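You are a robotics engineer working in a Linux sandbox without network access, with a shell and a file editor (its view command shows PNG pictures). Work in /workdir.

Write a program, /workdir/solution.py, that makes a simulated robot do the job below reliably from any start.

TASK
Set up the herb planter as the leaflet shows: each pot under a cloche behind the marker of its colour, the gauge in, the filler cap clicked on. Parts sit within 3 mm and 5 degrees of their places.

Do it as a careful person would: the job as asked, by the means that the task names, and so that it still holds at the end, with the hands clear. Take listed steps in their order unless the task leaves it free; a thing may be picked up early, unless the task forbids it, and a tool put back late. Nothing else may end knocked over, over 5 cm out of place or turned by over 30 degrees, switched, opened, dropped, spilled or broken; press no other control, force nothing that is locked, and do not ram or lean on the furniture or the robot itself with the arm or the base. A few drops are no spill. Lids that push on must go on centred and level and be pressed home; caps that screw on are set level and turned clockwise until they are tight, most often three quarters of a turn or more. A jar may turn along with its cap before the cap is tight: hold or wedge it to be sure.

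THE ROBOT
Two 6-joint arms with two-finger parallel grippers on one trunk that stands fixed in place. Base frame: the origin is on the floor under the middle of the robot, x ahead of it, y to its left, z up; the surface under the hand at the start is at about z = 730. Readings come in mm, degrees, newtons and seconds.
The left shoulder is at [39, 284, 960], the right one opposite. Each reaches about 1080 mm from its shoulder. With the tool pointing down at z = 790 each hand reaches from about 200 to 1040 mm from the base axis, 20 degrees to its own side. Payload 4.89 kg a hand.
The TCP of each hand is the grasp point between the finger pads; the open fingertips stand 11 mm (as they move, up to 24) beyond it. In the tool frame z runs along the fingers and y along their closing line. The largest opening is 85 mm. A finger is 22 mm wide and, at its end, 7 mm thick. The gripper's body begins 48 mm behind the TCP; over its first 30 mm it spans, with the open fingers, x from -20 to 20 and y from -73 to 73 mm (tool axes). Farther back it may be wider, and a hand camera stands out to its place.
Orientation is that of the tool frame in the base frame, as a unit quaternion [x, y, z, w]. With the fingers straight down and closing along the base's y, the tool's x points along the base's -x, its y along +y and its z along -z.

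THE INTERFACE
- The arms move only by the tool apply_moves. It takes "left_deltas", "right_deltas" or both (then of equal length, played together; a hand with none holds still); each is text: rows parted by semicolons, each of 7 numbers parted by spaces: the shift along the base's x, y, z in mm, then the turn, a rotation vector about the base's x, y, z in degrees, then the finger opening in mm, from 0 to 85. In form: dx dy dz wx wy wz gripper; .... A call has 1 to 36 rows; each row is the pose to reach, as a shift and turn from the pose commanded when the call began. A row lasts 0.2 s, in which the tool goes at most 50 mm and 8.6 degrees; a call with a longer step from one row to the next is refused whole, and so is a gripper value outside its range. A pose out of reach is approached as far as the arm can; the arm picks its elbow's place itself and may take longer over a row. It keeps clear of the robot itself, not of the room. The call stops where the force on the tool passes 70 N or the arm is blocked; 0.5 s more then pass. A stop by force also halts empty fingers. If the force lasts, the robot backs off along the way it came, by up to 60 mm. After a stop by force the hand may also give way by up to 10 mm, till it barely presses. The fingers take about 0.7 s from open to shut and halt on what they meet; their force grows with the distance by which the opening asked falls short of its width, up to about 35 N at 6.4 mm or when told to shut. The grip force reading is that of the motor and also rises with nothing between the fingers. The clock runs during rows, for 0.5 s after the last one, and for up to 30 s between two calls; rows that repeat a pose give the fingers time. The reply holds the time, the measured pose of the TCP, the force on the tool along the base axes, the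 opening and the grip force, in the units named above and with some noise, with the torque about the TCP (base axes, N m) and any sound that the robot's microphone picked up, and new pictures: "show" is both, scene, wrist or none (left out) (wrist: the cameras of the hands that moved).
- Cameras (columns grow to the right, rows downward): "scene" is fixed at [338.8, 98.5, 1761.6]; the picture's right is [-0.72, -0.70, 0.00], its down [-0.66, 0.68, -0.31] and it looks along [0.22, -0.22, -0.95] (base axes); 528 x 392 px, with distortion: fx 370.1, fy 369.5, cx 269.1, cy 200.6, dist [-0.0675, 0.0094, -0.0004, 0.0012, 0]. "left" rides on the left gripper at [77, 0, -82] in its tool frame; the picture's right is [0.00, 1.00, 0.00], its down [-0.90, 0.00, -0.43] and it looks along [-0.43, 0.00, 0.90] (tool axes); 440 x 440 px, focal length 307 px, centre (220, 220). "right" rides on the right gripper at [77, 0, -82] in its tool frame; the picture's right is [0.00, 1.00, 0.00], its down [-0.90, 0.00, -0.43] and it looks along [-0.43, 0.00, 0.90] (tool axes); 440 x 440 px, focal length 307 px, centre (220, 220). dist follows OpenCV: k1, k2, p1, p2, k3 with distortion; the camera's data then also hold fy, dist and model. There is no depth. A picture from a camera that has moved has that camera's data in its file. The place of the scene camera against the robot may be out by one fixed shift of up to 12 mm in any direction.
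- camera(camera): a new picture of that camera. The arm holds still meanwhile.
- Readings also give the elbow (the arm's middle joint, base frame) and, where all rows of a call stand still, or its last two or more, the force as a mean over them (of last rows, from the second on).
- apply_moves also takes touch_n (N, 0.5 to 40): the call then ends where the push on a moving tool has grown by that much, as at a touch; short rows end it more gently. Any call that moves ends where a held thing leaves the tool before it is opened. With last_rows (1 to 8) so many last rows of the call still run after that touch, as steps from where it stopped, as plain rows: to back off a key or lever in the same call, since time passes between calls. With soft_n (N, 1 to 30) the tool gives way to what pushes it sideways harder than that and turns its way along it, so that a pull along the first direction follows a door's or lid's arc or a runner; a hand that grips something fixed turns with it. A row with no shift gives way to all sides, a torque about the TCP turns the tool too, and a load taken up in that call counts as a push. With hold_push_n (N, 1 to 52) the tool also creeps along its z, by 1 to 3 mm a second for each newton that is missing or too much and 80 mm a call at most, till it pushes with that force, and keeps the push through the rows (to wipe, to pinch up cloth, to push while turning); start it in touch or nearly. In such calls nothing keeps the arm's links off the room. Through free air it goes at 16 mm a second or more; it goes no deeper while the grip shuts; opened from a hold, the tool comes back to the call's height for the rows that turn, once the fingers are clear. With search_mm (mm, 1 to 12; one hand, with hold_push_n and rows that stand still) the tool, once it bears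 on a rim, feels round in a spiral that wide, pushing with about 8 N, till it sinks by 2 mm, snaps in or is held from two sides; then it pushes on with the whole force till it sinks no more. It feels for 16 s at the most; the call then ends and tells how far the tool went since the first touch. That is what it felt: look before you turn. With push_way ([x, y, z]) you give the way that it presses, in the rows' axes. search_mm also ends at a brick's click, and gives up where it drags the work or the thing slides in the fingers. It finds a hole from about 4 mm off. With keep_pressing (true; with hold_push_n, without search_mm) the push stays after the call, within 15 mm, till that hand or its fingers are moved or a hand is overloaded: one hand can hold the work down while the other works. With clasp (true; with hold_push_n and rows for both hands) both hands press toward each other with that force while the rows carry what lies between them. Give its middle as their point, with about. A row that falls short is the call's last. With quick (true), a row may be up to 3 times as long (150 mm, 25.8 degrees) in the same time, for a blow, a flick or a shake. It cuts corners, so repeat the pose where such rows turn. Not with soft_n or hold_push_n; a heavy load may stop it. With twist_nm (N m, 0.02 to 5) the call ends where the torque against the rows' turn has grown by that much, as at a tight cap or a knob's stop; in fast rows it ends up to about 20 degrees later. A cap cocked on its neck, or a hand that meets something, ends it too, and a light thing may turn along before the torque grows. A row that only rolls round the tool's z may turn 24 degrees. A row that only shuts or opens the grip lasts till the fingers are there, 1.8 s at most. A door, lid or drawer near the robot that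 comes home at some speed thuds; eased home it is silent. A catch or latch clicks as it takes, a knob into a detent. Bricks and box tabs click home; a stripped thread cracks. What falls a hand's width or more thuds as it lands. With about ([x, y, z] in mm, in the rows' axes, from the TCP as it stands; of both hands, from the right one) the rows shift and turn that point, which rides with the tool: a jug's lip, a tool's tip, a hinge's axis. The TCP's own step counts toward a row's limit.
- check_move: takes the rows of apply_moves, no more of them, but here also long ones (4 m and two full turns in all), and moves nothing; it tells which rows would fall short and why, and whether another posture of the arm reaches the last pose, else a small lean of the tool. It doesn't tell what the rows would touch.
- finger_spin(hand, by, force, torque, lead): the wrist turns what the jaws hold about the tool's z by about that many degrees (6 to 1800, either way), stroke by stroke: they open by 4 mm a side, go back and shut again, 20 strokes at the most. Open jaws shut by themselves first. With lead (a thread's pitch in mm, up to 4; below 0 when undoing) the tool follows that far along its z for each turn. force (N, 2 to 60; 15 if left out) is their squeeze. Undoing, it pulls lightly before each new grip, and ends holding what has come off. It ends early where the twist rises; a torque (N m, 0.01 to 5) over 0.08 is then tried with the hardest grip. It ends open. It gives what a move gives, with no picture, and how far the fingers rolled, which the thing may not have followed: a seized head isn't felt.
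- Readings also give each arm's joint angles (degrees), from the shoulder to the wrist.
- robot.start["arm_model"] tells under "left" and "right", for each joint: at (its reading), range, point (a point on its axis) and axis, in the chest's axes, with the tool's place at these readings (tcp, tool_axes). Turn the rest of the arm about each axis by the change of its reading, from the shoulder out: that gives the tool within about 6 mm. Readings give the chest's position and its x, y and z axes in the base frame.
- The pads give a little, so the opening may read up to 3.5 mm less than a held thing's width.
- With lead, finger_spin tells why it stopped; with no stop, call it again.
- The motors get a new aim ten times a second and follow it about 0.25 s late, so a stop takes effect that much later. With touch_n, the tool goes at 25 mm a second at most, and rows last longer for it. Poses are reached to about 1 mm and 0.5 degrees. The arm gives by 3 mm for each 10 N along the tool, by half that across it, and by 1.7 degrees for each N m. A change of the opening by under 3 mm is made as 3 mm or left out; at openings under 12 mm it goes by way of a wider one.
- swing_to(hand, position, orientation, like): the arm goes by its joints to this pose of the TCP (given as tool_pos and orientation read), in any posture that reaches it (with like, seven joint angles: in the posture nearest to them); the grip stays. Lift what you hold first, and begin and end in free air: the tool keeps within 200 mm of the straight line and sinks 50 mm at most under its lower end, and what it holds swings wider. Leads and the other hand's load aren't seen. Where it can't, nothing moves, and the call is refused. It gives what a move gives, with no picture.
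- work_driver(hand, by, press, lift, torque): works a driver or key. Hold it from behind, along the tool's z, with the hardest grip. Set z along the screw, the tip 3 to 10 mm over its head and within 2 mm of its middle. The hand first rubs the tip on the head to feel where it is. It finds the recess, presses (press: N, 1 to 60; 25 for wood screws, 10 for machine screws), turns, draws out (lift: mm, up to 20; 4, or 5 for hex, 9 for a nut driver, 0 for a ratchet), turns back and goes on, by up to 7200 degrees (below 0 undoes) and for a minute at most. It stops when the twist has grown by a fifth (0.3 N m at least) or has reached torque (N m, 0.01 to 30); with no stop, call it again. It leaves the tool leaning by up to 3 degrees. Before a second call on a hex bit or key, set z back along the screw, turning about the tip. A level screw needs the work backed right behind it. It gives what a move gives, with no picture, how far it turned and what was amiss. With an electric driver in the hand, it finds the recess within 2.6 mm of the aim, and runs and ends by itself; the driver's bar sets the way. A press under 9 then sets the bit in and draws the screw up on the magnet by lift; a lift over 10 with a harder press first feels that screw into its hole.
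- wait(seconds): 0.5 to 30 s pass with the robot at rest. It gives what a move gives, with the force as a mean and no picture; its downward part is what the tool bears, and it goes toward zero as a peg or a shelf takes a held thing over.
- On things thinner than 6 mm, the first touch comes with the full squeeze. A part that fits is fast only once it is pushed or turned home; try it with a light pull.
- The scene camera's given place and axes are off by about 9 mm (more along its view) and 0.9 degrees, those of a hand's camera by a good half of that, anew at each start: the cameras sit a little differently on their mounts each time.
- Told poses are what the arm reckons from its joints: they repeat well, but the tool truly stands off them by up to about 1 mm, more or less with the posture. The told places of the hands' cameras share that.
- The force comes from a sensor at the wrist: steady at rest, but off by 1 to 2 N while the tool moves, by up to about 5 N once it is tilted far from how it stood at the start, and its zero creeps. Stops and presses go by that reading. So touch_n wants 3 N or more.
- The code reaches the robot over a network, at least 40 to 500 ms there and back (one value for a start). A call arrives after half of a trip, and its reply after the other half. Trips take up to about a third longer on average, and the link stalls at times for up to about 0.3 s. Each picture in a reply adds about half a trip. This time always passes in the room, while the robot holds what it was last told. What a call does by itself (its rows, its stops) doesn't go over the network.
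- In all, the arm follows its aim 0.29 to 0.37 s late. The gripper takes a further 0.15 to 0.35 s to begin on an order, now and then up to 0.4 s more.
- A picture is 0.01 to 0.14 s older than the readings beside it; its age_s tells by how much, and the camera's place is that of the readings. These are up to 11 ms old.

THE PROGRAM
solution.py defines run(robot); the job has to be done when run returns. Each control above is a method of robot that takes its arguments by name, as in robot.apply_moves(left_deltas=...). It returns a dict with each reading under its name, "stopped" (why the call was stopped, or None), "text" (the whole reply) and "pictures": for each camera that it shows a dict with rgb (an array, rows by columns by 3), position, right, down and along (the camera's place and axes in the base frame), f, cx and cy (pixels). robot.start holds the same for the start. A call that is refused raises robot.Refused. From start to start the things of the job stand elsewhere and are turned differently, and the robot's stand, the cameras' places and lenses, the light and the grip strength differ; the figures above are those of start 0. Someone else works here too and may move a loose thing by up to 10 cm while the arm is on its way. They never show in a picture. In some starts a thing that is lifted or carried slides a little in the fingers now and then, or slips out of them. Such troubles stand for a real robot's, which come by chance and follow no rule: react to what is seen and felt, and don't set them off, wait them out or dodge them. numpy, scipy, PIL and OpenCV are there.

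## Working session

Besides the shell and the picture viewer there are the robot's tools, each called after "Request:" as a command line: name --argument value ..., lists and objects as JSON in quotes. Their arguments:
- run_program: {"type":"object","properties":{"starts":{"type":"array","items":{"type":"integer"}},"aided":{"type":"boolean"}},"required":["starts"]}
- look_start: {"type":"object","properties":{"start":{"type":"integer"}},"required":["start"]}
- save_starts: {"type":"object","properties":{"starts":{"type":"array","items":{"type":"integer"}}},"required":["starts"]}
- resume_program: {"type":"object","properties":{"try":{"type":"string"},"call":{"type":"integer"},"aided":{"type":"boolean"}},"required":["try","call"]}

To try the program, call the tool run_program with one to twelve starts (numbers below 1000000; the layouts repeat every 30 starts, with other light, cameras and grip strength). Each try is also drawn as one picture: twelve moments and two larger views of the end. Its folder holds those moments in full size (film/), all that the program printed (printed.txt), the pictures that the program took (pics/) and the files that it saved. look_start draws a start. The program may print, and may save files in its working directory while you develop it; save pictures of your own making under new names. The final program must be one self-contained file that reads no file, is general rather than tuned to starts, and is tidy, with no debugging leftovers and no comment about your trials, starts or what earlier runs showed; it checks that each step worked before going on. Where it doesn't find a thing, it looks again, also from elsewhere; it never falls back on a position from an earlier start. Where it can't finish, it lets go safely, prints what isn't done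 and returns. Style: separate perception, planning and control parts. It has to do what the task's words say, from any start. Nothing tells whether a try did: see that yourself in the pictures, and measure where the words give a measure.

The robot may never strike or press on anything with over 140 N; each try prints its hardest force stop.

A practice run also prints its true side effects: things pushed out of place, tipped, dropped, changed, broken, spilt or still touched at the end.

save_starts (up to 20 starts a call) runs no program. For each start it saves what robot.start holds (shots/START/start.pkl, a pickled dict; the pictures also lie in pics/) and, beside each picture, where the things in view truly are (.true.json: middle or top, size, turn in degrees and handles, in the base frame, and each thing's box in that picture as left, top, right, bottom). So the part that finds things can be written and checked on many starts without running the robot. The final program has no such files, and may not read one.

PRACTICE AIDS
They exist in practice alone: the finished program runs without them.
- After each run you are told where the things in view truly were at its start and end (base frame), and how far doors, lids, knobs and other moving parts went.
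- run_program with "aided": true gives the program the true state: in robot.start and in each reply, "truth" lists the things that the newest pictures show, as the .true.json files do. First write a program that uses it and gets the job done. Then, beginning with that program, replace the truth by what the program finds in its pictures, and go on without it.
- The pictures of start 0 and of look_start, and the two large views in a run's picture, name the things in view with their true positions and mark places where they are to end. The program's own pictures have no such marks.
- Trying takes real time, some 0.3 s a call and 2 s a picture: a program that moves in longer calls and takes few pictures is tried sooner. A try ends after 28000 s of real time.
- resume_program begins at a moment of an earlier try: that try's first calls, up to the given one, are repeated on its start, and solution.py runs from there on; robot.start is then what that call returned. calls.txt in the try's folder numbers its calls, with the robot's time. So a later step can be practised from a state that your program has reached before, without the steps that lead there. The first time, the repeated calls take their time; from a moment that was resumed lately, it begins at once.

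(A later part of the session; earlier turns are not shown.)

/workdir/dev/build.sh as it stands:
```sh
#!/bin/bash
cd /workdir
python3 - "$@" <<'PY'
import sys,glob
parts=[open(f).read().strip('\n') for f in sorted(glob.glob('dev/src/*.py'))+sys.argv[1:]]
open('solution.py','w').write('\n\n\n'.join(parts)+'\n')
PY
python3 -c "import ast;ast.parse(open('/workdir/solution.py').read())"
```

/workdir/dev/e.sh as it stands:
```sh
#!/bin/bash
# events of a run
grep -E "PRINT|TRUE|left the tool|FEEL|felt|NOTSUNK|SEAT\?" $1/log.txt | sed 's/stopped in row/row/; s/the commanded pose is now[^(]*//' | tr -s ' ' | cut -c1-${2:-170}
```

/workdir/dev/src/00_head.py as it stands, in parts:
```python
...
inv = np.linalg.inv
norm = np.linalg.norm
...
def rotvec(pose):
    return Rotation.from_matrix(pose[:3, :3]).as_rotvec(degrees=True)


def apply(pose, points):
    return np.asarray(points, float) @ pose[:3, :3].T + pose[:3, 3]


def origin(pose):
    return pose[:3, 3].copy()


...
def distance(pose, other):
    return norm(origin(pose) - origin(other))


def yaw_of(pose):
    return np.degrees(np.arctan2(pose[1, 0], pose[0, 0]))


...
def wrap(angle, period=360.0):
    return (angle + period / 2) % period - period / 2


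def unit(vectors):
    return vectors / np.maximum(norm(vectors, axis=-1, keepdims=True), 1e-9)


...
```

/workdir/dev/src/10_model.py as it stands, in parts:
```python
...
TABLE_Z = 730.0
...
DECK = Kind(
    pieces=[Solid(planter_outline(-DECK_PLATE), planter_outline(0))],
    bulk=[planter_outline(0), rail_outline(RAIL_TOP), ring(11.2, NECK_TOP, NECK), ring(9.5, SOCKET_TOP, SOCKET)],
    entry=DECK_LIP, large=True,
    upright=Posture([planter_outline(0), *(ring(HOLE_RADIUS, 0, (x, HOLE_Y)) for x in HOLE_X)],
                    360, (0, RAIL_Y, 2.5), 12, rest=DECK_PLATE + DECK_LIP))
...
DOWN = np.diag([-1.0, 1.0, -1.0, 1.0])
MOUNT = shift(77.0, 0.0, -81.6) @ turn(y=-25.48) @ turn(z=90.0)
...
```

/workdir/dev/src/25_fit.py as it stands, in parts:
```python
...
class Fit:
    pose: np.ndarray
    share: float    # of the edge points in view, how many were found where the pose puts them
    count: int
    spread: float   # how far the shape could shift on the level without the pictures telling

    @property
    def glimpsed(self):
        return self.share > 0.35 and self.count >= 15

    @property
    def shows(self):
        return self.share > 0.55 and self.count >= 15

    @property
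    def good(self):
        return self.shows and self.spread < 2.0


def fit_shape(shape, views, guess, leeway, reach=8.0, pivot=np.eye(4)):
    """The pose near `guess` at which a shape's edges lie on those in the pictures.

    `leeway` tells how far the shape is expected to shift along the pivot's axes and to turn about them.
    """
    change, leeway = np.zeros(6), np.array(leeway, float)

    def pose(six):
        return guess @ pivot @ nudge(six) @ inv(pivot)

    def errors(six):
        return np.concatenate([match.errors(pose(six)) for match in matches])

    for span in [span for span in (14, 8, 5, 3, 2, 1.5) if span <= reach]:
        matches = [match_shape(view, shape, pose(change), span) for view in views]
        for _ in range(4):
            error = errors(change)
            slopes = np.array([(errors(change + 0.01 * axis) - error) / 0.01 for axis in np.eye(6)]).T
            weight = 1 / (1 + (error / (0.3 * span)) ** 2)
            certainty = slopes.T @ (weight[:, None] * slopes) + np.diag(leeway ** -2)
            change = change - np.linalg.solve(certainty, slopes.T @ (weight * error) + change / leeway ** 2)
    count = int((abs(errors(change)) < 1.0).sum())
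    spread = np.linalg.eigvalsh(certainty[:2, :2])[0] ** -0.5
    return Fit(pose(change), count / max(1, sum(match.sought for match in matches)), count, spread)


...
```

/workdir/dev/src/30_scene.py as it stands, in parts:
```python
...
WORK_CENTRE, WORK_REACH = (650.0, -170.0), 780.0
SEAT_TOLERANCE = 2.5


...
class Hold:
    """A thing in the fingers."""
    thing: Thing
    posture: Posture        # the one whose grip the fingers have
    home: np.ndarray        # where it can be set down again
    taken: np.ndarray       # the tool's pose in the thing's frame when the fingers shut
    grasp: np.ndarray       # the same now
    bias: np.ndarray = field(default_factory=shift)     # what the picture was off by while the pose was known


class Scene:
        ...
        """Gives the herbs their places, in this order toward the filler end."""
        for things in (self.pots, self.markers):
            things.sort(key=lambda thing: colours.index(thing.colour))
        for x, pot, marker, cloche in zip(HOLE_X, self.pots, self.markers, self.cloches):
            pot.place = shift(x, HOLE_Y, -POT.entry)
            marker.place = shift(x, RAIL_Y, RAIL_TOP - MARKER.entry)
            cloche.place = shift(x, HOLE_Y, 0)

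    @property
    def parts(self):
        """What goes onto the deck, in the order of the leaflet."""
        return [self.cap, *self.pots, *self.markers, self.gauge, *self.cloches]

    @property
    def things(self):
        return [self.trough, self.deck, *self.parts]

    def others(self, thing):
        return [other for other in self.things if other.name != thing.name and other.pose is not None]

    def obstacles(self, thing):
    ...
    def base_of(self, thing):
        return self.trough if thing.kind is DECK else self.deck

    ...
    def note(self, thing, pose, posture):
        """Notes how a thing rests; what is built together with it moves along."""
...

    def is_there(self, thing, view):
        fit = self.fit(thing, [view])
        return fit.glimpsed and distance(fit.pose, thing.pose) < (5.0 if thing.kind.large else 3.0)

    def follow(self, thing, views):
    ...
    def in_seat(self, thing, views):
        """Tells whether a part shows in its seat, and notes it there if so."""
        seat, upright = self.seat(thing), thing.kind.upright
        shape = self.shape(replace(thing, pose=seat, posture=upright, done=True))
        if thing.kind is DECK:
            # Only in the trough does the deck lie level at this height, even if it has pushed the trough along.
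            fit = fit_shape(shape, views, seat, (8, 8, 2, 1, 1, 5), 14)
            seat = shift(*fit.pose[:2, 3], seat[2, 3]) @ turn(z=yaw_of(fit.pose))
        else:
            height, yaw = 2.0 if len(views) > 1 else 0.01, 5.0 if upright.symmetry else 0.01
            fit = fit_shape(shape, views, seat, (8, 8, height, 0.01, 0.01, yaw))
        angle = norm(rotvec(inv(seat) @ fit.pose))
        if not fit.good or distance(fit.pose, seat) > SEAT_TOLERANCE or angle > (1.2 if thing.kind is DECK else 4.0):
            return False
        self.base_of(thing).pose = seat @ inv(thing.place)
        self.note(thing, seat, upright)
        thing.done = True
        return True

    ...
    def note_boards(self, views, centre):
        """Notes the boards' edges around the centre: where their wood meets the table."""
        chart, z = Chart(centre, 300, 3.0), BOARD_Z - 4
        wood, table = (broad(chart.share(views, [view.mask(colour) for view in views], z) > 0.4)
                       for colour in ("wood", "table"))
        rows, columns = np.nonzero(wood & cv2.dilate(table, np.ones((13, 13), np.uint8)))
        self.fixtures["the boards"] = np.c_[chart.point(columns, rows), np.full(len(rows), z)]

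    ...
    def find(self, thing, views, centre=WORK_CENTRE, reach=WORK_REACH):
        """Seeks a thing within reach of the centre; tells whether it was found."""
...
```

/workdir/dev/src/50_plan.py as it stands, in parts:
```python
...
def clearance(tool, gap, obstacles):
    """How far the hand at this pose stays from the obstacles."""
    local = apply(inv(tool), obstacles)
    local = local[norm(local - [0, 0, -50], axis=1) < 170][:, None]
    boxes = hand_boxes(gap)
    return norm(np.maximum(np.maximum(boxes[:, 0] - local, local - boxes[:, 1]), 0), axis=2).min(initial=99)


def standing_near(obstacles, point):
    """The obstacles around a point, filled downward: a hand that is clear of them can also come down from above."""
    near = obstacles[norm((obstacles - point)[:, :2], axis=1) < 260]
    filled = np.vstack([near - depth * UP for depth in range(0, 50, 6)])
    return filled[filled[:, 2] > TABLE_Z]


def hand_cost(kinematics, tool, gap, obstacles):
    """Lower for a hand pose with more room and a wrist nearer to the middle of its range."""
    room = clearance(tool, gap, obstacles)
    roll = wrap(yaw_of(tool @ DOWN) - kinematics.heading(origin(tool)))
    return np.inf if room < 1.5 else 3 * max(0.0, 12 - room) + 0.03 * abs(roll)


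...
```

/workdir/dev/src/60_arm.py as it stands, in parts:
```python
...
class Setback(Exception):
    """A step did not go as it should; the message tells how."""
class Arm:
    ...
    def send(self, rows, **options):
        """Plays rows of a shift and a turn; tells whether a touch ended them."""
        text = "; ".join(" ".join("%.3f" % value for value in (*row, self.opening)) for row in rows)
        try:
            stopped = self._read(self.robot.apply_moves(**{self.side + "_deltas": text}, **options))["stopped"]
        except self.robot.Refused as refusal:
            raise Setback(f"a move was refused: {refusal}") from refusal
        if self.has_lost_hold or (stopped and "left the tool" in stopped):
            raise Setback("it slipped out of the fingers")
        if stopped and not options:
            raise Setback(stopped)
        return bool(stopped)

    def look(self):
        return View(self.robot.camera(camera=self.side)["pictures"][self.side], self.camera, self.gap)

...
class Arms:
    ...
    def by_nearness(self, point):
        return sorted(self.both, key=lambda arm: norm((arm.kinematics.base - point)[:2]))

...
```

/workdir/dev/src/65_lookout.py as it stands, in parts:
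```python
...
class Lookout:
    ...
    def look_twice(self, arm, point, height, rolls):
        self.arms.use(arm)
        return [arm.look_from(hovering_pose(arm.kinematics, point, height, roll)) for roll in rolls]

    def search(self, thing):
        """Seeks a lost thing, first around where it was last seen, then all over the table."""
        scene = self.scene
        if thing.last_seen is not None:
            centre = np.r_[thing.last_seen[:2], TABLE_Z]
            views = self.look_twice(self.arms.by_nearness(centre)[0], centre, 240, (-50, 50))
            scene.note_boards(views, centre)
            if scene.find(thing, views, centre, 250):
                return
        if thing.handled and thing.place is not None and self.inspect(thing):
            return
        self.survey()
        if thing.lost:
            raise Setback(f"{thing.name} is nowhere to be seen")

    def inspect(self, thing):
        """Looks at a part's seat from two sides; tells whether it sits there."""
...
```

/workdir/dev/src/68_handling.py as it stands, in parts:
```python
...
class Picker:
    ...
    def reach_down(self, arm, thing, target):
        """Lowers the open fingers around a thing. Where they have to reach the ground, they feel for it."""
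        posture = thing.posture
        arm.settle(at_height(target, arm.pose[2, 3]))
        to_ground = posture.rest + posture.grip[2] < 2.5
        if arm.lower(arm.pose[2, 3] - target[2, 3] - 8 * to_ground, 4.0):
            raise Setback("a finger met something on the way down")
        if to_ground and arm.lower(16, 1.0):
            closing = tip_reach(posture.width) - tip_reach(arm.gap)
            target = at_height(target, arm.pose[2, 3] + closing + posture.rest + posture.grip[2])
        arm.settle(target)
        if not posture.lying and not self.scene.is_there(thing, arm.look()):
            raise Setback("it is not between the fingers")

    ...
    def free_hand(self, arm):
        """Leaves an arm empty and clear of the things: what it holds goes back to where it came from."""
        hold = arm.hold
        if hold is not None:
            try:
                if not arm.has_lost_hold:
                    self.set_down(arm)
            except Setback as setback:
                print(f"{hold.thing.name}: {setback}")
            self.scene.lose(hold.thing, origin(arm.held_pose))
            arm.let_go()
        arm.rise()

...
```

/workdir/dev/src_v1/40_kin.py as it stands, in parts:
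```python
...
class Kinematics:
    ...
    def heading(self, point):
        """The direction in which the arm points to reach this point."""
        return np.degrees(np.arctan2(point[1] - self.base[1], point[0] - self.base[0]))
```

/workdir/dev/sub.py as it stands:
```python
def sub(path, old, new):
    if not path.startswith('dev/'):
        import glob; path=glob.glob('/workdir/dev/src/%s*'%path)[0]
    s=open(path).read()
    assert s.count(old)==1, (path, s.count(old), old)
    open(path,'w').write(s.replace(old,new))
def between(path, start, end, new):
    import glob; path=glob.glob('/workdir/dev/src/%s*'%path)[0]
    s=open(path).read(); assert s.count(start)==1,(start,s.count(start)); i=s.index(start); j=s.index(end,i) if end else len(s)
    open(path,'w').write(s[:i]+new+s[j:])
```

View /tmp/a.png

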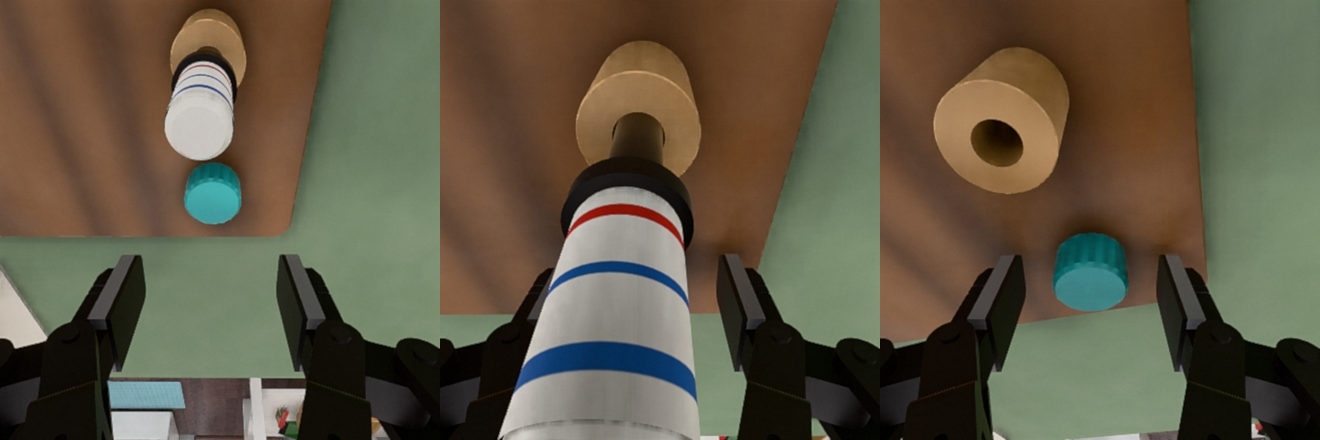

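```bash
cd /workdir && python - <<'E'
import sys; sys.path.insert(0,'dev')
from sub import *
# Fit keeps how many points were sought
sub('25','''    share: float    # of the edge points in view, how many were found where the pose puts them
    count: int
    spread: float   # how far the shape could shift on the level without the pictures telling

''','''    sought: int     # how many edge points are in view
    count: int      # how many of them were found where the pose puts them
    spread: float   # how far the shape could shift on the level without the pictures telling

    @property
    def share(self):
        return self.count / max(1, self.sought)

    @property
    def hidden(self):
        return self.sought < 25

''')
sub('25',"return Fit(pose(change), count / max(1, sum(match.sought for match in matches)), count, spread)","return Fit(pose(change), sum(match.sought for match in matches), count, spread)")
sub('30','''    def is_there(self, thing, view):
        fit = self.fit(thing, [view])
        return fit.glimpsed and distance(fit.pose, thing.pose) < (5.0 if thing.kind.large else 3.0)
''','''    def is_gone(self, thing, view):
        """Whether a view shows that a thing is no longer at its pose."""
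        fit = self.fit(thing, [view])
        return not (fit.hidden or (fit.glimpsed and distance(fit.pose, thing.pose) < (5 if thing.kind.large else 3)))
''')
sub('68',"not self.scene.is_there(thing, arm.look())","self.scene.is_gone(thing, arm.look())")
sub('30','''SEAT_TOLERANCE = 2.5
''','''SEAT_TOLERANCE = np.array([2.5, 2.5, 4.0])  # pictures from above tell heights less well
''')
sub('30','''        angle = norm(rotvec(inv(seat) @ fit.pose))
        if not fit.good or distance(fit.pose, seat) > SEAT_TOLERANCE or angle > (1.2 if thing.kind is DECK else 4.0):
            return False
''','''        error, lean = inv(seat) @ fit.pose, 1.2 if thing.kind is DECK else 4.0
        if not fit.good or norm(origin(error) / SEAT_TOLERANCE) > 1 or norm(rotvec(error)) > lean:
            return False
''')
sub('50','''def standing_near(''','''def sight_room(tool, obstacles):
    """How far the obstacles stay from the line on which the hand's camera sees the fingertips."""
    eye, tips = apply(tool, [origin(MOUNT), (0, 0, 15)])
    way = unit(tips - eye)
    along = np.clip((obstacles - eye) @ way, 0, norm(tips - eye) - 30)
    return norm(obstacles - eye - along[:, None] * way, axis=1).min(initial=99)


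def standing_near(''')
sub('50','''    """Lower for a hand pose with more room and a wrist nearer to the middle of its range."""
    room = clearance(tool, gap, obstacles)
    roll = wrap(yaw_of(tool @ DOWN) - kinematics.heading(origin(tool)))
    return np.inf if room < 1.5 else 3 * max(0.0, 12 - room) + 0.03 * abs(roll)
''','''    """Lower for a hand pose with more room, a free sight and a wrist nearer to the middle of its range."""
    room, sight = clearance(tool, gap, obstacles), sight_room(tool, obstacles)
    roll = wrap(yaw_of(tool @ DOWN) - kinematics.heading(origin(tool)))
    return np.inf if room < 1.5 else 3 * max(0.0, 12 - room) + max(0.0, 15 - sight) + 0.03 * abs(roll)
''')
sub('65','''        scene = self.scene
        if thing.last_seen is not None:
            centre = np.r_[thing.last_seen[:2], TABLE_Z]
            views = self.look_twice(self.arms.by_nearness(centre)[0], centre, 240, (-50, 50))
            scene.note_boards(views, centre)
            if scene.find(thing, views, centre, 250):
                return
        if thing.handled and thing.place is not None and self.inspect(thing):
            return
''','''        scene = self.scene
        may_be_in = thing.handled and thing.place is not None
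        if thing.last_seen is not None:
            centre = np.r_[thing.last_seen[:2], TABLE_Z]
            views = self.look_twice(self.arms.by_nearness(centre)[0], centre, 240, (-50, 50))
            scene.note_boards(views, centre)
            if (may_be_in and scene.in_seat(thing, views)) or scene.find(thing, views, centre, 250):
                return
        if may_be_in and self.inspect(thing):
            return
''')
# slipped flag
sub('30','''     # what the picture was off by while the pose was known
''','''     # what the picture was off by while the pose was known
    slipped: bool = False
''')
sub('60','''    @property
    def has_lost_hold(self):
        return self.hold is not None and self.gap < 0.5 * self.hold.posture.width

''','')
sub('60','''        if self.has_lost_hold or (stopped and "left the tool" in stopped):
            raise Setback("it slipped out of the fingers")
''','''        if self.hold is not None and (self.gap < 0.5 * self.hold.posture.width or "left the tool" in str(stopped)):
            self.hold.slipped = True
            raise Setback("it slipped out of the fingers")
''')
sub('68',"if not arm.has_lost_hold:","if not hold.slipped:")
E
grep -n "has_lost_hold\|is_there\|SEAT_TOL" dev/src/*.py dev/*.py; dev/build.sh dev/rec.py; cat dev/x_slip.py
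```

```text
dev/src/30_scene.py:6:SEAT_TOLERANCE = np.array([2.5, 2.5, 4.0])  # pictures from above tell heights less well
dev/src/30_scene.py:183:        if not fit.good or norm(origin(error) / SEAT_TOLERANCE) > 1 or norm(rotvec(error)) > lean:
# dev: lets chosen parts fall once, to practise the recovery
_DROPS={'the red marker':(0,(170,0)),'the yellow marker':(0,(60,-100)),'the blue marker':(40,(0,-260))}
@_wrap(Insertion,'run')
def _(old,self):
    if self.thing.name not in _DROPS: return old(self)
    lean,(dx,y)=_DROPS.pop(self.thing.name); arm=self.arm; s=1 if arm.side=='right' else -1
    xy=(self.scene.trough.pose[0,3]+dx,y); z=900 if lean==0 else 790
    tool=shift(*xy,960)@turn(z=-90*s*bool(lean))@DOWN
    arm.travel(tool,960)
    if lean:
        tool=shift(*xy,960)@turn(x=lean*s)@turn(z=-90*s)@DOWN; arm.move(tool)
    arm.move(at_height(tool,z+(30 if lean>65 else 0)))
    hold,arm.hold=arm.hold,None; arm.opening=85
    arm.send([np.r_[0,12*k*(lean==0),0,0,0,0] for k in range(1,6)])
    arm.move(at_height(arm.pose,960)); arm.move(shift(*xy,960)@DOWN); arm.grip(0); arm.hold=hold
    raise Setback('DROPPED on purpose')
```

```bash
cd /workdir && python - <<'E'
import sys; sys.path.insert(0,'dev')
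from sub import *
sub('30','''        self.base_of(thing).pose = seat @ inv(thing.place)
        self.note(thing, seat, upright)
''','''        self.note(thing, seat, upright)
        self.base_of(thing).pose = seat @ inv(thing.place)
''')
E
dev/build.sh dev/rec.py; du -sh runs; df -h /workdir | tail -1
```

```text
4.5G	runs
/dev/vda        252G  5.9G   76G   8% /
```

Request:
run_program --starts '[19,27,28,30,31,32,33,34,35,36,37,38]' --aided true

```text
start 19: the program ran to its end; ended at 1209 s after 568 calls; force stops 0; side effects: none; picture: runs/021_start19/film.png
truly, at the start (base frame, mm): planter trough middle [832.0, -282.0, 759.0], turned -18.0 degrees; planter deck middle [845.0, -50.0, 753.0], turned 0.0 degrees; red basil pot middle [935.0, -545.0, 768.0], turned -88.0 degrees; red basil marker middle [773.0, 72.0, 759.0], turned 0.0 degrees; cloche middle [748.0, -660.0, 778.0], turned -88.0 degrees; yellow chives pot middle [752.0, -532.0, 768.0], turned 20.0 degrees; yellow chives marker middle [818.0, 72.0, 759.0], turned 0.0 degrees; cloche middle [843.0, -658.0, 778.0], turned -88.0 degrees; blue parsley pot middle [840.0, -548.0, 768.0], turned -88.0 degrees; blue parsley marker middle [728.0, 72.0, 759.0], turned 0.0 degrees; cloche middle [938.0, -655.0, 778.0], turned -88.0 degrees; water gauge middle [885.0, 72.0, 783.0], turned -90.0 degrees; filler cap middle [955.0, 72.0, 748.0], turned -90.0 degrees; herb pot board middle [841.0, -603.0, 735.0], turned -88.0 degrees; planter deck board middle [845.0, 0.0, 750.0], turned -90.0 degrees
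truly, at the end (base frame, mm): planter trough middle [539.0, -21.0, 759.0], turned -90.0 degrees; planter deck middle [539.0, -21.0, 794.0], turned -90.0 degrees; red basil pot middle [548.0, 71.0, 778.0], turned -43.0 degrees; red basil marker middle [496.0, 70.0, 811.0], turned -90.0 degrees; cloche middle [548.0, 71.0, 830.0], turned -28.0 degrees; yellow chives pot middle [548.0, -6.0, 778.0], turned 80.0 degrees; yellow chives marker middle [496.0, -6.0, 811.0], turned -90.0 degrees; cloche middle [548.0, -6.0, 830.0], turned -33.0 degrees; blue parsley pot middle [548.0, -81.0, 778.0], turned 62.0 degrees; blue parsley marker middle [497.0, -81.0, 811.0], turned 91.0 degrees; cloche middle [548.0, -81.0, 830.0], turned -47.0 degrees; water gauge middle [519.0, -139.0, 788.0], turned -89.0 degrees; filler cap middle [561.0, -138.0, 801.0], turned -89.0 degrees
the blue marker: it slipped out of the fingers
the blue marker: no hand can get at it
The planter is set up.

start 27: the program ran to its end; ended at 1101 s after 622 calls; force stops 0; side effects: none; picture: runs/021_start27/film.png
truly, at the start (base frame, mm): planter trough middle [762.0, -223.0, 759.0], turned -162.0 degrees; planter deck middle [795.0, 0.0, 753.0], turned 0.0 degrees; red basil pot middle [878.0, -516.0, 768.0], turned 41.0 degrees; red basil marker middle [723.0, 122.0, 759.0], turned 0.0 degrees; cloche middle [699.0, -598.0, 778.0], turned -91.0 degrees; yellow chives pot middle [701.0, -488.0, 768.0], turned -91.0 degrees; yellow chives marker middle [768.0, 122.0, 759.0], turned 0.0 degrees; cloche middle [794.0, -599.0, 778.0], turned -91.0 degrees; blue parsley pot middle [796.0, -489.0, 768.0], turned -91.0 degrees; blue parsley marker middle [678.0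, 122.0, 759.0], turned 0.0 degrees; cloche middle [889.0, -600.0, 778.0], turned -91.0 degrees; water gauge middle [835.0, 122.0, 783.0], turned -90.0 degrees; filler cap middle [905.0, 122.0, 748.0], turned -90.0 degrees; planter deck board middle [795.0, 50.0, 750.0], turned -90.0 degrees; herb pot board middle [795.0, -544.0, 735.0], turned -91.0 degrees
truly, at the end (base frame, mm): planter trough middle [500.0, -19.0, 759.0], turned -90.0 degrees; planter deck middle [500.0, -19.0, 794.0], turned -90.0 degrees; red basil pot middle [511.0, 73.0, 778.0], turned 101.0 degrees; red basil marker middle [458.0, 73.0, 811.0], turned -90.0 degrees; cloche middle [511.0, 73.0, 830.0], turned 177.0 degrees; yellow chives pot middle [510.0, -2.0, 778.0], turned -47.0 degrees; yellow chives marker middle [458.0, -2.0, 811.0], turned -91.0 degrees; cloche middle [511.0, -78.0, 830.0], turned -32.0 degrees; blue parsley pot middle [510.0, -78.0, 778.0], turned 39.0 degrees; blue parsley marker middle [458.0, -78.0, 811.0], turned -91.0 degrees; cloche middle [511.0, -2.0, 830.0], turned -34.0 degrees; water gauge middle [479.0, -136.0, 788.0], turned -106.0 degrees; filler cap middle [522.0, -136.0, 801.0], turned -120.0 degrees
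the blue pot: it slipped out of the fingers
cloche 1: it slipped out of the fingers
cloche 2: it slipped out of the fingers
The planter is set up.

start 28: the program ran to its end; ended at 896 s after 496 calls; force stops 0; side effects: none; picture: runs/021_start28/film.png
truly, at the start (base frame, mm): planter trough middle [541.0, -306.0, 759.0], turned 148.0 degrees; planter deck middle [631.0, -74.0, 753.0], turned -5.0 degrees; red basil pot middle [736.0, -568.0, 768.0], turned 119.0 degrees; red basil marker middle [571.0, 55.0, 759.0], turned -5.0 degrees; cloche middle [550.0, -658.0, 778.0], turned -90.0 degrees; yellow chives pot middle [551.0, -548.0, 768.0], turned -90.0 degrees; yellow chives marker middle [616.0, 50.0, 759.0], turned -5.0 degrees; cloche middle [645.0, -658.0, 778.0], turned -90.0 degrees; blue parsley pot middle [646.0, -548.0, 768.0], turned -90.0 degrees; blue parsley marker middle [527.0, 59.0, 759.0], turned -5.0 degrees; cloche middle [740.0, -659.0, 778.0], turned -90.0 degrees; water gauge middle [683.0, 44.0, 783.0], turned -95.0 degrees; filler cap middle [753.0, 37.0, 748.0], turned -95.0 degrees; leaflet middle [910.0, -300.0, 863.0], turned -90.0 degrees; herb pot board middle [645.0, -603.0, 735.0], turned -90.0 degrees; planter deck board middle [636.0, -24.0, 750.0], turned -95.0 degrees
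truly, at the end (base frame, mm): planter trough middle [362.0, -16.0, 759.0], turned -90.0 degrees; planter deck middle [361.0, -15.0, 794.0], turned -90.0 degrees; red basil pot middle [371.0, 77.0, 778.0], turned 152.0 degrees; red basil marker middle [318.0, 77.0, 811.0], turned -90.0 degrees; cloche middle [371.0, 2.0, 830.0], turned 0.0 degrees; yellow chives pot middle [371.0, 1.0, 778.0], turned -30.0 degrees; yellow chives marker middle [319.0, 1.0, 811.0], turned -90.0 degrees; cloche middle [372.0, -74.0, 830.0], turned -30.0 degrees; blue parsley pot middle [371.0, -75.0, 778.0], turned -30.0 degrees; blue parsley marker middle [319.0, -76.0, 811.0], turned -90.0 degrees; cloche middle [371.0, 78.0, 830.0], turned -15.0 degrees; water gauge middle [341.0, -132.0, 788.0], turned -95.0 degrees; filler cap middle [384.0, -132.0, 801.0], turned -125.0 degrees; herb pot board middle [645.0, -603.0, 735.0], turned -90.0 degrees
The planter is set up.

start 30: the program ran to its end; ended at 979 s after 579 calls; force stops 0; side effects: none; picture: runs/021_start30/film.png
truly, at the start (base frame, mm): planter trough middle [624.0, -266.0, 759.0], turned -151.0 degrees; planter deck middle [645.0, 0.0, 753.0], turned 0.0 degrees; red basil pot middle [739.0, -476.0, 768.0], turned -42.0 degrees; red basil marker middle [573.0, 122.0, 759.0], turned 0.0 degrees; cloche middle [550.0, -605.0, 778.0], turned -90.0 degrees; yellow chives pot middle [550.0, -495.0, 768.0], turned -90.0 degrees; yellow chives marker middle [618.0, 122.0, 759.0], turned 0.0 degrees; cloche middle [645.0, -605.0, 778.0], turned -90.0 degrees; blue parsley pot middle [645.0, -495.0, 768.0], turned -90.0 degrees; blue parsley marker middle [528.0, 122.0, 759.0], turned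 0.0 degrees; cloche middle [740.0, -605.0, 778.0], turned -90.0 degrees; water gauge middle [685.0, 122.0, 783.0], turned -90.0 degrees; filler cap middle [755.0, 122.0, 748.0], turned -90.0 degrees; planter deck board middle [645.0, 50.0, 750.0], turned -90.0 degrees; herb pot board middle [645.0, -550.0, 735.0], turned -90.0 degrees
truly, at the end (base frame, mm): planter trough middle [380.0, -19.0, 759.0], turned -90.0 degrees; planter deck middle [380.0, -18.0, 794.0], turned -90.0 degrees; red basil pot middle [390.0, 73.0, 778.0], turned -12.0 degrees; red basil marker middle [338.0, 73.0, 811.0], turned -90.0 degrees; cloche middle [390.0, 74.0, 830.0], turned -15.0 degrees; yellow chives pot middle [390.0, -3.0, 778.0], turned -45.0 degrees; yellow chives marker middle [338.0, -3.0, 811.0], turned -90.0 degrees; cloche middle [390.0, -3.0, 830.0], turned -30.0 degrees; blue parsley pot middle [390.0, -78.0, 778.0], turned -45.0 degrees; blue parsley marker middle [338.0, -79.0, 811.0], turned -90.0 degrees; cloche middle [390.0, -78.0, 830.0], turned 49.0 degrees; water gauge middle [360.0, -135.0, 788.0], turned -87.0 degrees; filler cap middle [402.0, -135.0, 801.0], turned -120.0 degrees; herb pot board middle [645.0, -550.0, 735.0], turned -90.0 degrees
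cloche 3: it is not between the fingers
cloche 3: it slipped out of the fingers
cloche 3: it slipped out of the fingers
The planter is set up.

start 31: the program ran to its end; ended at 897 s after 549 calls; force stops 0; side effects: none; picture: runs/021_start31/film.png
truly, at the start (base frame, mm): planter trough middle [792.0, -223.0, 759.0], turned 142.0 degrees; planter deck middle [795.0, 50.0, 753.0], turned 0.0 degrees; red basil pot middle [879.0, -430.0, 768.0], turned -21.0 degrees; red basil marker middle [723.0, 172.0, 759.0], turned 0.0 degrees; cloche middle [700.0, -555.0, 778.0], turned -90.0 degrees; yellow chives pot middle [700.0, -445.0, 768.0], turned -90.0 degrees; yellow chives marker middle [768.0, 172.0, 759.0], turned 0.0 degrees; cloche middle [794.0, -543.0, 778.0], turned 136.0 degrees; blue parsley pot middle [795.0, -445.0, 768.0], turned -90.0 degrees; blue parsley marker middle [678.0, 172.0, 759.0], turned 0.0 degrees; cloche middle [890.0, -555.0, 778.0], turned -90.0 degrees; water gauge middle [835.0, 172.0, 783.0], turned -90.0 degrees; filler cap middle [909.0, 160.0, 748.0], turned 83.0 degrees
truly, at the end (base frame, mm): planter trough middle [500.0, -23.0, 759.0], turned 90.0 degrees; planter deck middle [500.0, -22.0, 794.0], turned -90.0 degrees; red basil pot middle [510.0, 70.0, 778.0], turned 8.0 degrees; red basil marker middle [459.0, 71.0, 811.0], turned -91.0 degrees; cloche middle [511.0, 70.0, 830.0], turned -31.0 degrees; yellow chives pot middle [510.0, -6.0, 778.0], turned -46.0 degrees; yellow chives marker middle [458.0, -5.0, 811.0], turned -91.0 degrees; cloche middle [511.0, -5.0, 830.0], turned -165.0 degrees; blue parsley pot middle [509.0, -82.0, 778.0], turned -46.0 degrees; blue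 parsley marker middle [458.0, -81.0, 811.0], turned -90.0 degrees; cloche middle [509.0, -81.0, 830.0], turned -31.0 degrees; water gauge middle [479.0, -138.0, 788.0], turned -106.0 degrees; filler cap middle [521.0, -139.0, 801.0], turned 52.0 degrees
the trough: the fingers shut to 0 mm
The planter is set up.

start 32: the program ran to its end; ended at 1051 s after 547 calls; force stops 0; side effects: none; picture: runs/021_start32/film.png
truly, at the start (base frame, mm): planter trough middle [764.0, -174.0, 759.0], turned -175.0 degrees; planter deck middle [744.0, 53.0, 753.0], turned -6.0 degrees; red basil pot middle [890.0, -445.0, 768.0], turned -90.0 degrees; red basil marker middle [720.0, 186.0, 759.0], turned -2.0 degrees; cloche middle [690.0, -557.0, 778.0], turned -18.0 degrees; yellow chives pot middle [700.0, -445.0, 768.0], turned -90.0 degrees; yellow chives marker middle [765.0, 185.0, 759.0], turned -2.0 degrees; cloche middle [782.0, -553.0, 778.0], turned -90.0 degrees; blue parsley pot middle [788.0, -430.0, 768.0], turned 144.0 degrees; blue parsley marker middle [675.0, 188.0, 759.0], turned -2.0 degrees; cloche middle [890.0, -555.0, 778.0], turned -90.0 degrees; water gauge middle [832.0, 182.0, 783.0], turned -92.0 degrees; filler cap middle [902.0, 179.0, 748.0], turned -92.0 degrees; herb pot board middle [795.0, -500.0, 735.0], turned -90.0 degrees
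truly, at the end (base frame, mm): planter trough middle [490.0, -157.0, 759.0], turned -90.0 degrees; planter deck middle [490.0, -157.0, 794.0], turned -90.0 degrees; red basil pot middle [500.0, -65.0, 778.0], turned -59.0 degrees; red basil marker middle [448.0, -66.0, 811.0], turned -89.0 degrees; cloche middle [500.0, -141.0, 830.0], turned 27.0 degrees; yellow chives pot middle [500.0, -141.0, 778.0], turned -44.0 degrees; yellow chives marker middle [449.0, -141.0, 811.0], turned -90.0 degrees; cloche middle [500.0, -64.0, 830.0], turned -30.0 degrees; blue parsley pot middle [501.0, -217.0, 778.0], turned -171.0 degrees; blue parsley marker middle [449.0, -218.0, 811.0], turned -90.0 degrees; cloche middle [501.0, -217.0, 830.0], turned -45.0 degrees; water gauge middle [471.0, -274.0, 788.0], turned -107.0 degrees; filler cap middle [513.0, -274.0, 801.0], turned -122.0 degrees
the trough: it is not between the fingers
The planter is set up.

start 33: the program ran to its end; ended at 1019 s after 564 calls; force stops 0; side effects: none; picture: runs/021_start33/film.png
truly, at the start (base frame, mm): planter trough middle [711.0, -91.0, 759.0], turned -46.0 degrees; planter deck middle [792.0, 171.0, 753.0], turned -2.0 degrees; red basil pot middle [870.0, -331.0, 768.0], turned -73.0 degrees; red basil marker middle [724.0, 296.0, 759.0], turned -2.0 degrees; cloche middle [700.0, -455.0, 778.0], turned -90.0 degrees; yellow chives pot middle [700.0, -345.0, 768.0], turned -90.0 degrees; yellow chives marker middle [769.0, 294.0, 759.0], turned -2.0 degrees; cloche middle [795.0, -455.0, 778.0], turned -90.0 degrees; blue parsley pot middle [782.0, -338.0, 768.0], turned -173.0 degrees; blue parsley marker middle [679.0, 297.0, 759.0], turned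 -2.0 degrees; cloche middle [890.0, -455.0, 778.0], turned -90.0 degrees; water gauge middle [836.0, 292.0, 783.0], turned -92.0 degrees; filler cap middle [906.0, 290.0, 748.0], turned -92.0 degrees; planter deck board middle [793.0, 221.0, 750.0], turned -92.0 degrees
truly, at the end (base frame, mm): planter trough middle [501.0, -21.0, 759.0], turned -90.0 degrees; planter deck middle [501.0, -20.0, 794.0], turned -90.0 degrees; red basil pot middle [510.0, 71.0, 778.0], turned -42.0 degrees; red basil marker middle [459.0, 80.0, 826.0], turned -90.0 degrees; cloche middle [512.0, -4.0, 830.0], turned -45.0 degrees; yellow chives pot middle [511.0, -4.0, 778.0], turned -45.0 degrees; yellow chives marker middle [459.0, -4.0, 811.0], turned -89.0 degrees; cloche middle [511.0, -81.0, 830.0], turned -60.0 degrees; blue parsley pot middle [511.0, -80.0, 778.0], turned -127.0 degrees; blue parsley marker middle [460.0, -80.0, 811.0], turned -90.0 degrees; cloche middle [511.0, 72.0, 830.0], turned -44.0 degrees; water gauge middle [481.0, -137.0, 788.0], turned -106.0 degrees; filler cap middle [524.0, -137.0, 801.0], turned -107.0 degrees
the red marker: no hand can get at it
the red marker: no hand can get at it
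the red marker: no hand can get at it
the red marker: no hand can get at it
the red marker: no hand can get at it
the red marker: no hand can get at it
Not done: the red marker is not in its place.

start 34: the program ran to its end; ended at 929 s after 597 calls; force stops 0; side effects: none; picture: runs/021_start34/film.png
truly, at the start (base frame, mm): planter trough middle [721.0, -153.0, 759.0], turned -42.0 degrees; planter deck middle [763.0, 111.0, 753.0], turned 2.0 degrees; red basil pot middle [885.0, -420.0, 768.0], turned -96.0 degrees; red basil marker middle [723.0, 222.0, 759.0], turned 0.0 degrees; cloche middle [684.0, -509.0, 778.0], turned -96.0 degrees; yellow chives pot middle [696.0, -400.0, 768.0], turned -96.0 degrees; yellow chives marker middle [768.0, 222.0, 759.0], turned 0.0 degrees; cloche middle [778.0, -519.0, 778.0], turned -96.0 degrees; blue parsley pot middle [790.0, -410.0, 768.0], turned -96.0 degrees; blue parsley marker middle [678.0, 222.0, 759.0], turned 0.0 degrees; cloche middle [873.0, -530.0, 778.0], turned -96.0 degrees; water gauge middle [835.0, 222.0, 783.0], turned -90.0 degrees; filler cap middle [887.0, 222.0, 748.0], turned -94.0 degrees; planter deck board middle [795.0, 150.0, 750.0], turned -90.0 degrees
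truly, at the end (base frame, mm): planter trough middle [500.0, -79.0, 759.0], turned -90.0 degrees; planter deck middle [500.0, -79.0, 794.0], turned -90.0 degrees; red basil pot middle [512.0, 13.0, 778.0], turned -66.0 degrees; red basil marker middle [459.0, 13.0, 811.0], turned -90.0 degrees; cloche middle [511.0, -63.0, 830.0], turned -35.0 degrees; yellow chives pot middle [511.0, -63.0, 778.0], turned -52.0 degrees; yellow chives marker middle [458.0, -62.0, 811.0], turned -90.0 degrees; cloche middle [512.0, 13.0, 830.0], turned -36.0 degrees; blue parsley pot middle [511.0, -139.0, 778.0], turned -52.0 degrees; blue parsley marker middle [458.0, -139.0, 811.0], turned -90.0 degrees; cloche middle [510.0, -139.0, 830.0], turned -57.0 degrees; water gauge middle [480.0, -196.0, 788.0], turned -106.0 degrees; filler cap middle [522.0, -196.0, 801.0], turned 11.0 degrees
the filler cap: it slipped out of the fingers
the filler cap: it slipped out of the fingers
cloche 2: it is not between the fingers
cloche 3: it slipped out of the fingers
The planter is set up.

start 35: the program ran to its end; ended at 882 s after 525 calls; force stops 0; side effects: none; picture: runs/021_start35/film.png
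truly, at the start (base frame, mm): planter trough middle [609.0, -209.0, 759.0], turned 177.0 degrees; planter deck middle [695.0, 103.0, 753.0], turned 0.0 degrees; red basil pot middle [786.0, -402.0, 768.0], turned -92.0 degrees; red basil marker middle [624.0, 226.0, 759.0], turned 0.0 degrees; cloche middle [593.0, -506.0, 778.0], turned -92.0 degrees; yellow chives pot middle [596.0, -396.0, 768.0], turned -92.0 degrees; yellow chives marker middle [669.0, 225.0, 759.0], turned 0.0 degrees; cloche middle [688.0, -509.0, 778.0], turned -92.0 degrees; blue parsley pot middle [691.0, -399.0, 768.0], turned -92.0 degrees; blue parsley marker middle [579.0, 226.0, 759.0], turned 0.0 degrees; cloche middle [802.0, -510.0, 778.0], turned -38.0 degrees; water gauge middle [736.0, 225.0, 783.0], turned -90.0 degrees; filler cap middle [795.0, 232.0, 748.0], turned 147.0 degrees; planter deck board middle [696.0, 153.0, 750.0], turned -90.0 degrees; leaflet middle [960.0, -150.0, 863.0], turned -90.0 degrees; herb pot board middle [690.0, -454.0, 735.0], turned -92.0 degrees
truly, at the end (base frame, mm): planter trough middle [420.0, -21.0, 759.0], turned 90.0 degrees; planter deck middle [420.0, -21.0, 794.0], turned -90.0 degrees; red basil pot middle [431.0, 72.0, 778.0], turned -63.0 degrees; red basil marker middle [379.0, 71.0, 811.0], turned -91.0 degrees; cloche middle [429.0, -4.0, 830.0], turned -33.0 degrees; yellow chives pot middle [429.0, -4.0, 778.0], turned -62.0 degrees; yellow chives marker middle [378.0, -5.0, 811.0], turned -91.0 degrees; blue parsley pot middle [429.0, -80.0, 778.0], turned -48.0 degrees; blue parsley marker middle [378.0, -80.0, 811.0], turned -91.0 degrees; cloche middle [431.0, 71.0, 830.0], turned 21.0 degrees; water gauge middle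 [399.0, -137.0, 788.0], turned -106.0 degrees; filler cap middle [441.0, -138.0, 801.0], turned 72.0 degrees; herb pot board middle [690.0, -454.0, 735.0], turned -92.0 degrees
The planter is set up.

start 36: the program ran to its end; ended at 851 s after 510 calls; force stops 0; side effects: none; picture: runs/021_start36/film.png
truly, at the start (base frame, mm): planter trough middle [840.0, -153.0, 759.0], turned 114.0 degrees; planter deck middle [846.0, 99.0, 753.0], turned -1.0 degrees; red basil pot middle [940.0, -395.0, 768.0], turned -90.0 degrees; red basil marker middle [775.0, 221.0, 759.0], turned -1.0 degrees; cloche middle [759.0, -507.0, 778.0], turned -177.0 degrees; yellow chives pot middle [750.0, -395.0, 768.0], turned -90.0 degrees; yellow chives marker middle [820.0, 221.0, 759.0], turned -1.0 degrees; cloche middle [845.0, -505.0, 778.0], turned -90.0 degrees; blue parsley pot middle [858.0, -399.0, 768.0], turned 33.0 degrees; blue parsley marker middle [730.0, 222.0, 759.0], turned -1.0 degrees; cloche middle [940.0, -505.0, 778.0], turned -90.0 degrees; water gauge middle [887.0, 220.0, 783.0], turned -91.0 degrees; filler cap middle [957.0, 219.0, 748.0], turned -91.0 degrees
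truly, at the end (base frame, mm): planter trough middle [551.0, -18.0, 759.0], turned -90.0 degrees; planter deck middle [551.0, -17.0, 794.0], turned -90.0 degrees; red basil pot middle [561.0, 74.0, 778.0], turned -60.0 degrees; red basil marker middle [509.0, 74.0, 811.0], turned -90.0 degrees; cloche middle [561.0, 74.0, 830.0], turned -132.0 degrees; yellow chives pot middle [561.0, -1.0, 778.0], turned -45.0 degrees; yellow chives marker middle [510.0, -2.0, 811.0], turned -90.0 degrees; cloche middle [562.0, -77.0, 830.0], turned -60.0 degrees; blue parsley pot middle [561.0, -77.0, 778.0], turned 78.0 degrees; blue parsley marker middle [510.0, -77.0, 811.0], turned -90.0 degrees; cloche middle [562.0, -1.0, 830.0], turned -45.0 degrees; water gauge middle [532.0, -134.0, 788.0], turned -105.0 degrees; filler cap middle [574.0, -134.0, 801.0], turned -105.0 degrees
The planter is set up.

start 37: the program ran to its end; ended at 868 s after 522 calls; force stops 0; side effects: none; picture: runs/021_start37/film.png
truly, at the start (base frame, mm): planter trough middle [691.0, -254.0, 759.0], turned 137.0 degrees; planter deck middle [695.0, 0.0, 753.0], turned 0.0 degrees; red basil pot middle [790.0, -495.0, 768.0], turned -90.0 degrees; red basil marker middle [623.0, 122.0, 759.0], turned 0.0 degrees; cloche middle [600.0, -605.0, 778.0], turned -90.0 degrees; yellow chives pot middle [600.0, -495.0, 768.0], turned -90.0 degrees; yellow chives marker middle [668.0, 122.0, 759.0], turned 0.0 degrees; cloche middle [695.0, -605.0, 778.0], turned -90.0 degrees; blue parsley pot middle [709.0, -498.0, 768.0], turned -11.0 degrees; blue parsley marker middle [578.0, 122.0, 759.0], turned 0.0 degrees; cloche middle [790.0, -605.0, 778.0], turned -90.0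 degrees; water gauge middle [735.0, 122.0, 783.0], turned -90.0 degrees; filler cap middle [823.0, 138.0, 748.0], turned -2.0 degrees; planter deck board middle [695.0, 50.0, 750.0], turned -90.0 degrees; herb pot board middle [695.0, -550.0, 735.0], turned -90.0 degrees; leaflet middle [960.0, -250.0, 863.0], turned -90.0 degrees
truly, at the end (base frame, mm): planter trough middle [421.0, -19.0, 759.0], turned 89.0 degrees; planter deck middle [420.0, -19.0, 794.0], turned -91.0 degrees; red basil pot middle [431.0, 73.0, 778.0], turned -60.0 degrees; red basil marker middle [379.0, 74.0, 811.0], turned -91.0 degrees; cloche middle [429.0, -79.0, 830.0], turned -31.0 degrees; yellow chives pot middle [430.0, -3.0, 778.0], turned -46.0 degrees; yellow chives marker middle [379.0, -3.0, 811.0], turned -91.0 degrees; cloche middle [431.0, -3.0, 830.0], turned -30.0 degrees; blue parsley pot middle [430.0, -79.0, 778.0], turned 123.0 degrees; blue parsley marker middle [378.0, -78.0, 811.0], turned -91.0 degrees; cloche middle [431.0, 73.0, 830.0], turned -18.0 degrees; water gauge middle [399.0, -136.0, 788.0], turned -90.0 degrees; filler cap middle [441.0, -136.0, 801.0], turned -46.0 degrees; herb pot board middle [695.0, -550.0, 735.0], turned -90.0 degrees
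cloche 1: it is not between the fingers
The planter is set up.

start 38: the program ran to its end; ended at 847 s after 507 calls; force stops 0; side effects: none; picture: runs/021_start38/film.png
truly, at the start (base frame, mm): planter trough middle [594.0, -152.0, 759.0], turned -42.0 degrees; planter deck middle [695.0, 100.0, 753.0], turned 0.0 degrees; red basil pot middle [790.0, -395.0, 768.0], turned -90.0 degrees; red basil marker middle [623.0, 222.0, 759.0], turned 0.0 degrees; cloche middle [600.0, -505.0, 778.0], turned -90.0 degrees; yellow chives marker middle [668.0, 222.0, 759.0], turned 0.0 degrees; cloche middle [695.0, -505.0, 778.0], turned -90.0 degrees; blue parsley pot middle [695.0, -395.0, 768.0], turned -90.0 degrees; blue parsley marker middle [578.0, 222.0, 759.0], turned 0.0 degrees; cloche middle [790.0, -505.0, 778.0], turned -90.0 degrees; water gauge middle [735.0, 222.0, 783.0], turned -90.0 degrees; filler cap middle [805.0, 222.0, 748.0], turned -90.0 degrees; planter deck board middle [695.0, 150.0, 750.0], turned -90.0 degrees
truly, at the end (base frame, mm): planter trough middle [419.0, -20.0, 759.0], turned -90.0 degrees; planter deck middle [420.0, -19.0, 794.0], turned -90.0 degrees; red basil pot middle [429.0, 73.0, 778.0], turned -60.0 degrees; red basil marker middle [377.0, 72.0, 811.0], turned -90.0 degrees; cloche middle [429.0, 72.0, 830.0], turned -15.0 degrees; yellow chives pot middle [430.0, -4.0, 778.0], turned -45.0 degrees; yellow chives marker middle [378.0, -3.0, 811.0], turned -90.0 degrees; cloche middle [430.0, -3.0, 830.0], turned -30.0 degrees; blue parsley pot middle [430.0, -79.0, 778.0], turned -44.0 degrees; blue parsley marker middle [378.0, -80.0, 811.0], turned -90.0 degrees; cloche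 middle [430.0, -79.0, 830.0], turned -45.0 degrees; water gauge middle [400.0, -136.0, 788.0], turned -105.0 degrees; filler cap middle [442.0, -136.0, 801.0], turned 109.0 degrees; herb pot board middle [695.0, -450.0, 735.0], turned -90.0 degrees
The planter is set up.
```

```bash
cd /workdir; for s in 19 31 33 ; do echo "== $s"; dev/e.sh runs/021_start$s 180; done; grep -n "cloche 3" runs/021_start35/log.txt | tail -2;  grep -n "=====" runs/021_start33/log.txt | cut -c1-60
```

```text
== 19
[48 105s] TRUE planter trough [539.0, -21.0, 759.0] yaw -90.0 tilt 0
[287 598s] FEEL from (495.3 69.5 850.6 yaw -89.7 tilt 0.6)
[288 602s] felt [ 0.8 0.1 -15.4] [-1.19 2. 5.91] time: 601.7 left_tool_pos: [496.1, 69.6, 835.2] left_orientation: [0.705, 0.71, 0.002, -0.005] left_contact_force: [-0.4, 1.0, 1.5]
[321 663s] FEEL from (495.8 -6.2 850.8 yaw -89.8 tilt 0.3)
[322 667s] felt [ 0.2 0. -15.1] [-0.48 1.16 6.02] time: 666.9 left_tool_pos: [496.0, -6.2, 835.7] left_orientation: [0.705, 0.709, 0.0, 0.003] left_contact_force: [-0.2, 0.5, 1.3] 
[347 712s] STOP row 10 (left hand): the held thing left the tool; (669.4 -1.7 894.8 yaw -43.5 tilt 0.3) [-0.2 2.3 -0.7] gap 0.0
[347 712s] PRINT the blue marker: it slipped out of the fingers
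[355 732s] TRUE blue parsley marker [619.0, 28.0, 731.0] yaw -110.0 tilt 90
[357 737s] SEAT? the blue marker [83, 84] [-0. 0. 0.] [ 0. 0. -0.] 0.00/0/8.0 err [-122.4 -110.2 80.5] ttilt 90
[365 774s] PRINT the blue marker: no hand can get at it
[368 781s] TRUE blue parsley marker [649.0, 78.0, 731.0] yaw -110.0 tilt 90
[370 786s] SEAT? the blue marker [85, 86] [-0.6 -0.8 0. ] [ 0. -0. 0.1] 0.08/2/8.0 err [-153.2 -159.6 80.5] ttilt 90
[568 1209s] PRINT The planter is set up.
== 31
[26 48s] TRUE planter trough [806.0, -172.0, 759.0] yaw 143.0 tilt 0
[36 62s] PRINT the trough: the fingers shut to 0 mm
[86 149s] TRUE planter trough [500.0, -23.0, 759.0] yaw 90.0 tilt 0
[336 562s] TRUE red basil marker [459.0, 70.0, 812.0] yaw -91.0 tilt 0
[549 897s] PRINT The planter is set up.
== 33
[47 87s] TRUE planter trough [501.0, -21.0, 759.0] yaw -90.0 tilt 0
[292 510s] TRUE red basil marker [459.0, 79.0, 827.0] yaw -90.0 tilt 0
[506 857s] SEAT? the red marker [119, 120] [-10.7 0.9 0.5] [-0. 0. -1.2] 0.71/111/0.5 err [ -0.3 2. -14. ] yaw -0.9
[511 871s] SEAT? the red marker [121, 122] [-0.7 -1.9 -1.5] [-0. 0. 1.] 0.54/84/0.4 err [ -2.1 -8.1 -16. ] yaw 1.3
[515 881s] SEAT? the red marker [123, 124] [ 2.4 0.2 -1.9] [ 0. -0. 0.5] 0.63/98/0.2 err [ 0.1 -11.2 -16.4] yaw 0.7
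[515 881s] PRINT the red marker: no hand can get at it
[519 894s] SEAT? the red marker [125, 126] [ 2.4 -0.2 -2.2] [ 0. -0. 1.6] 0.64/100/0.2 err [ -0.3 -11.2 -16.7] yaw 1.8
[519 894s] PRINT the red marker: no hand can get at it
[523 907s] SEAT? the red marker [127, 128] [ 2.5 -0. -2.6] [ 0. -0. 2.3] 0.62/96/0.2 err [ -0.2 -11.3 -17.1] yaw 2.6
[527 921s] SEAT? the red marker [129, 130] [ 3.6 -2.2 -0.5] [-0. 0. 1.2] 0.49/76/0.3 err [ -2.3 -12.3 -15. ] yaw 1.4
[545 951s] PRINT the red marker: no hand can get at it
[550 976s] SEAT? the red marker [139, 140] [ 2.9 -0.6 -3. ] [ 0. -0. 1.5] 0.64/100/0.2 err [ -0.7 -11.5 -17.5] yaw 1.8
[550 976s] PRINT the red marker: no hand can get at it
[554 988s] SEAT? the red marker [141, 142] [ 2.9 -0.3 -2.8] [ 0. -0. 2.2] 0.63/98/0.2 err [ -0.4 -11.5 -17.3] yaw 2.5
[554 988s] PRINT the red marker: no hand can get at it
[558 1003s] SEAT? the red marker [143, 144] [ 2.7 -0.3 -1.4] [0. 0. 2.2] 0.56/87/0.2 err [ -0.4 -11.3 -15.9] yaw 2.5
[558 1003s] PRINT the red marker: no hand can get at it
[564 1019s] PRINT Not done: the red marker is not in its place.
381:[520 873s]    seat cloche 3 [126] [-0.2 -0.6  0. ] [ 0. -0. -0.] 1.00/49/0.2 err [-0.5 -0.3  0. ]
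396:[524 877s]    seat cloche 3 [127, 128] [-0.5 -0.6 -0.1] [ 0.  0. -0.] 1.00/98/0.1 err [-0.5 -0.3 -0.1]
62:[21 44s] ===== the trough draw_trough
76:[49 90s] ===== the deck install
101:[95 170s] ===== the filler cap install
133:[153 275s] ===== the red pot install
159:[191 342s] ===== the yellow pot install
184:[222 395s] ===== the blue pot install
209:[256 450s] ===== the red marker install
233:[292 510s] ===== the yellow marker install
256:[327 564s] ===== the blue marker install
279:[363 620s] ===== the gauge install
302:[398 679s] ===== cloche 1 install
326:[434 741s] ===== cloche 2 install
350:[468 797s] ===== cloche 3 install
373:[502 852s] ===== the deck review
392:[511 871s] ===== the red marker install
485:[558 1003s] ===== the deck review
```

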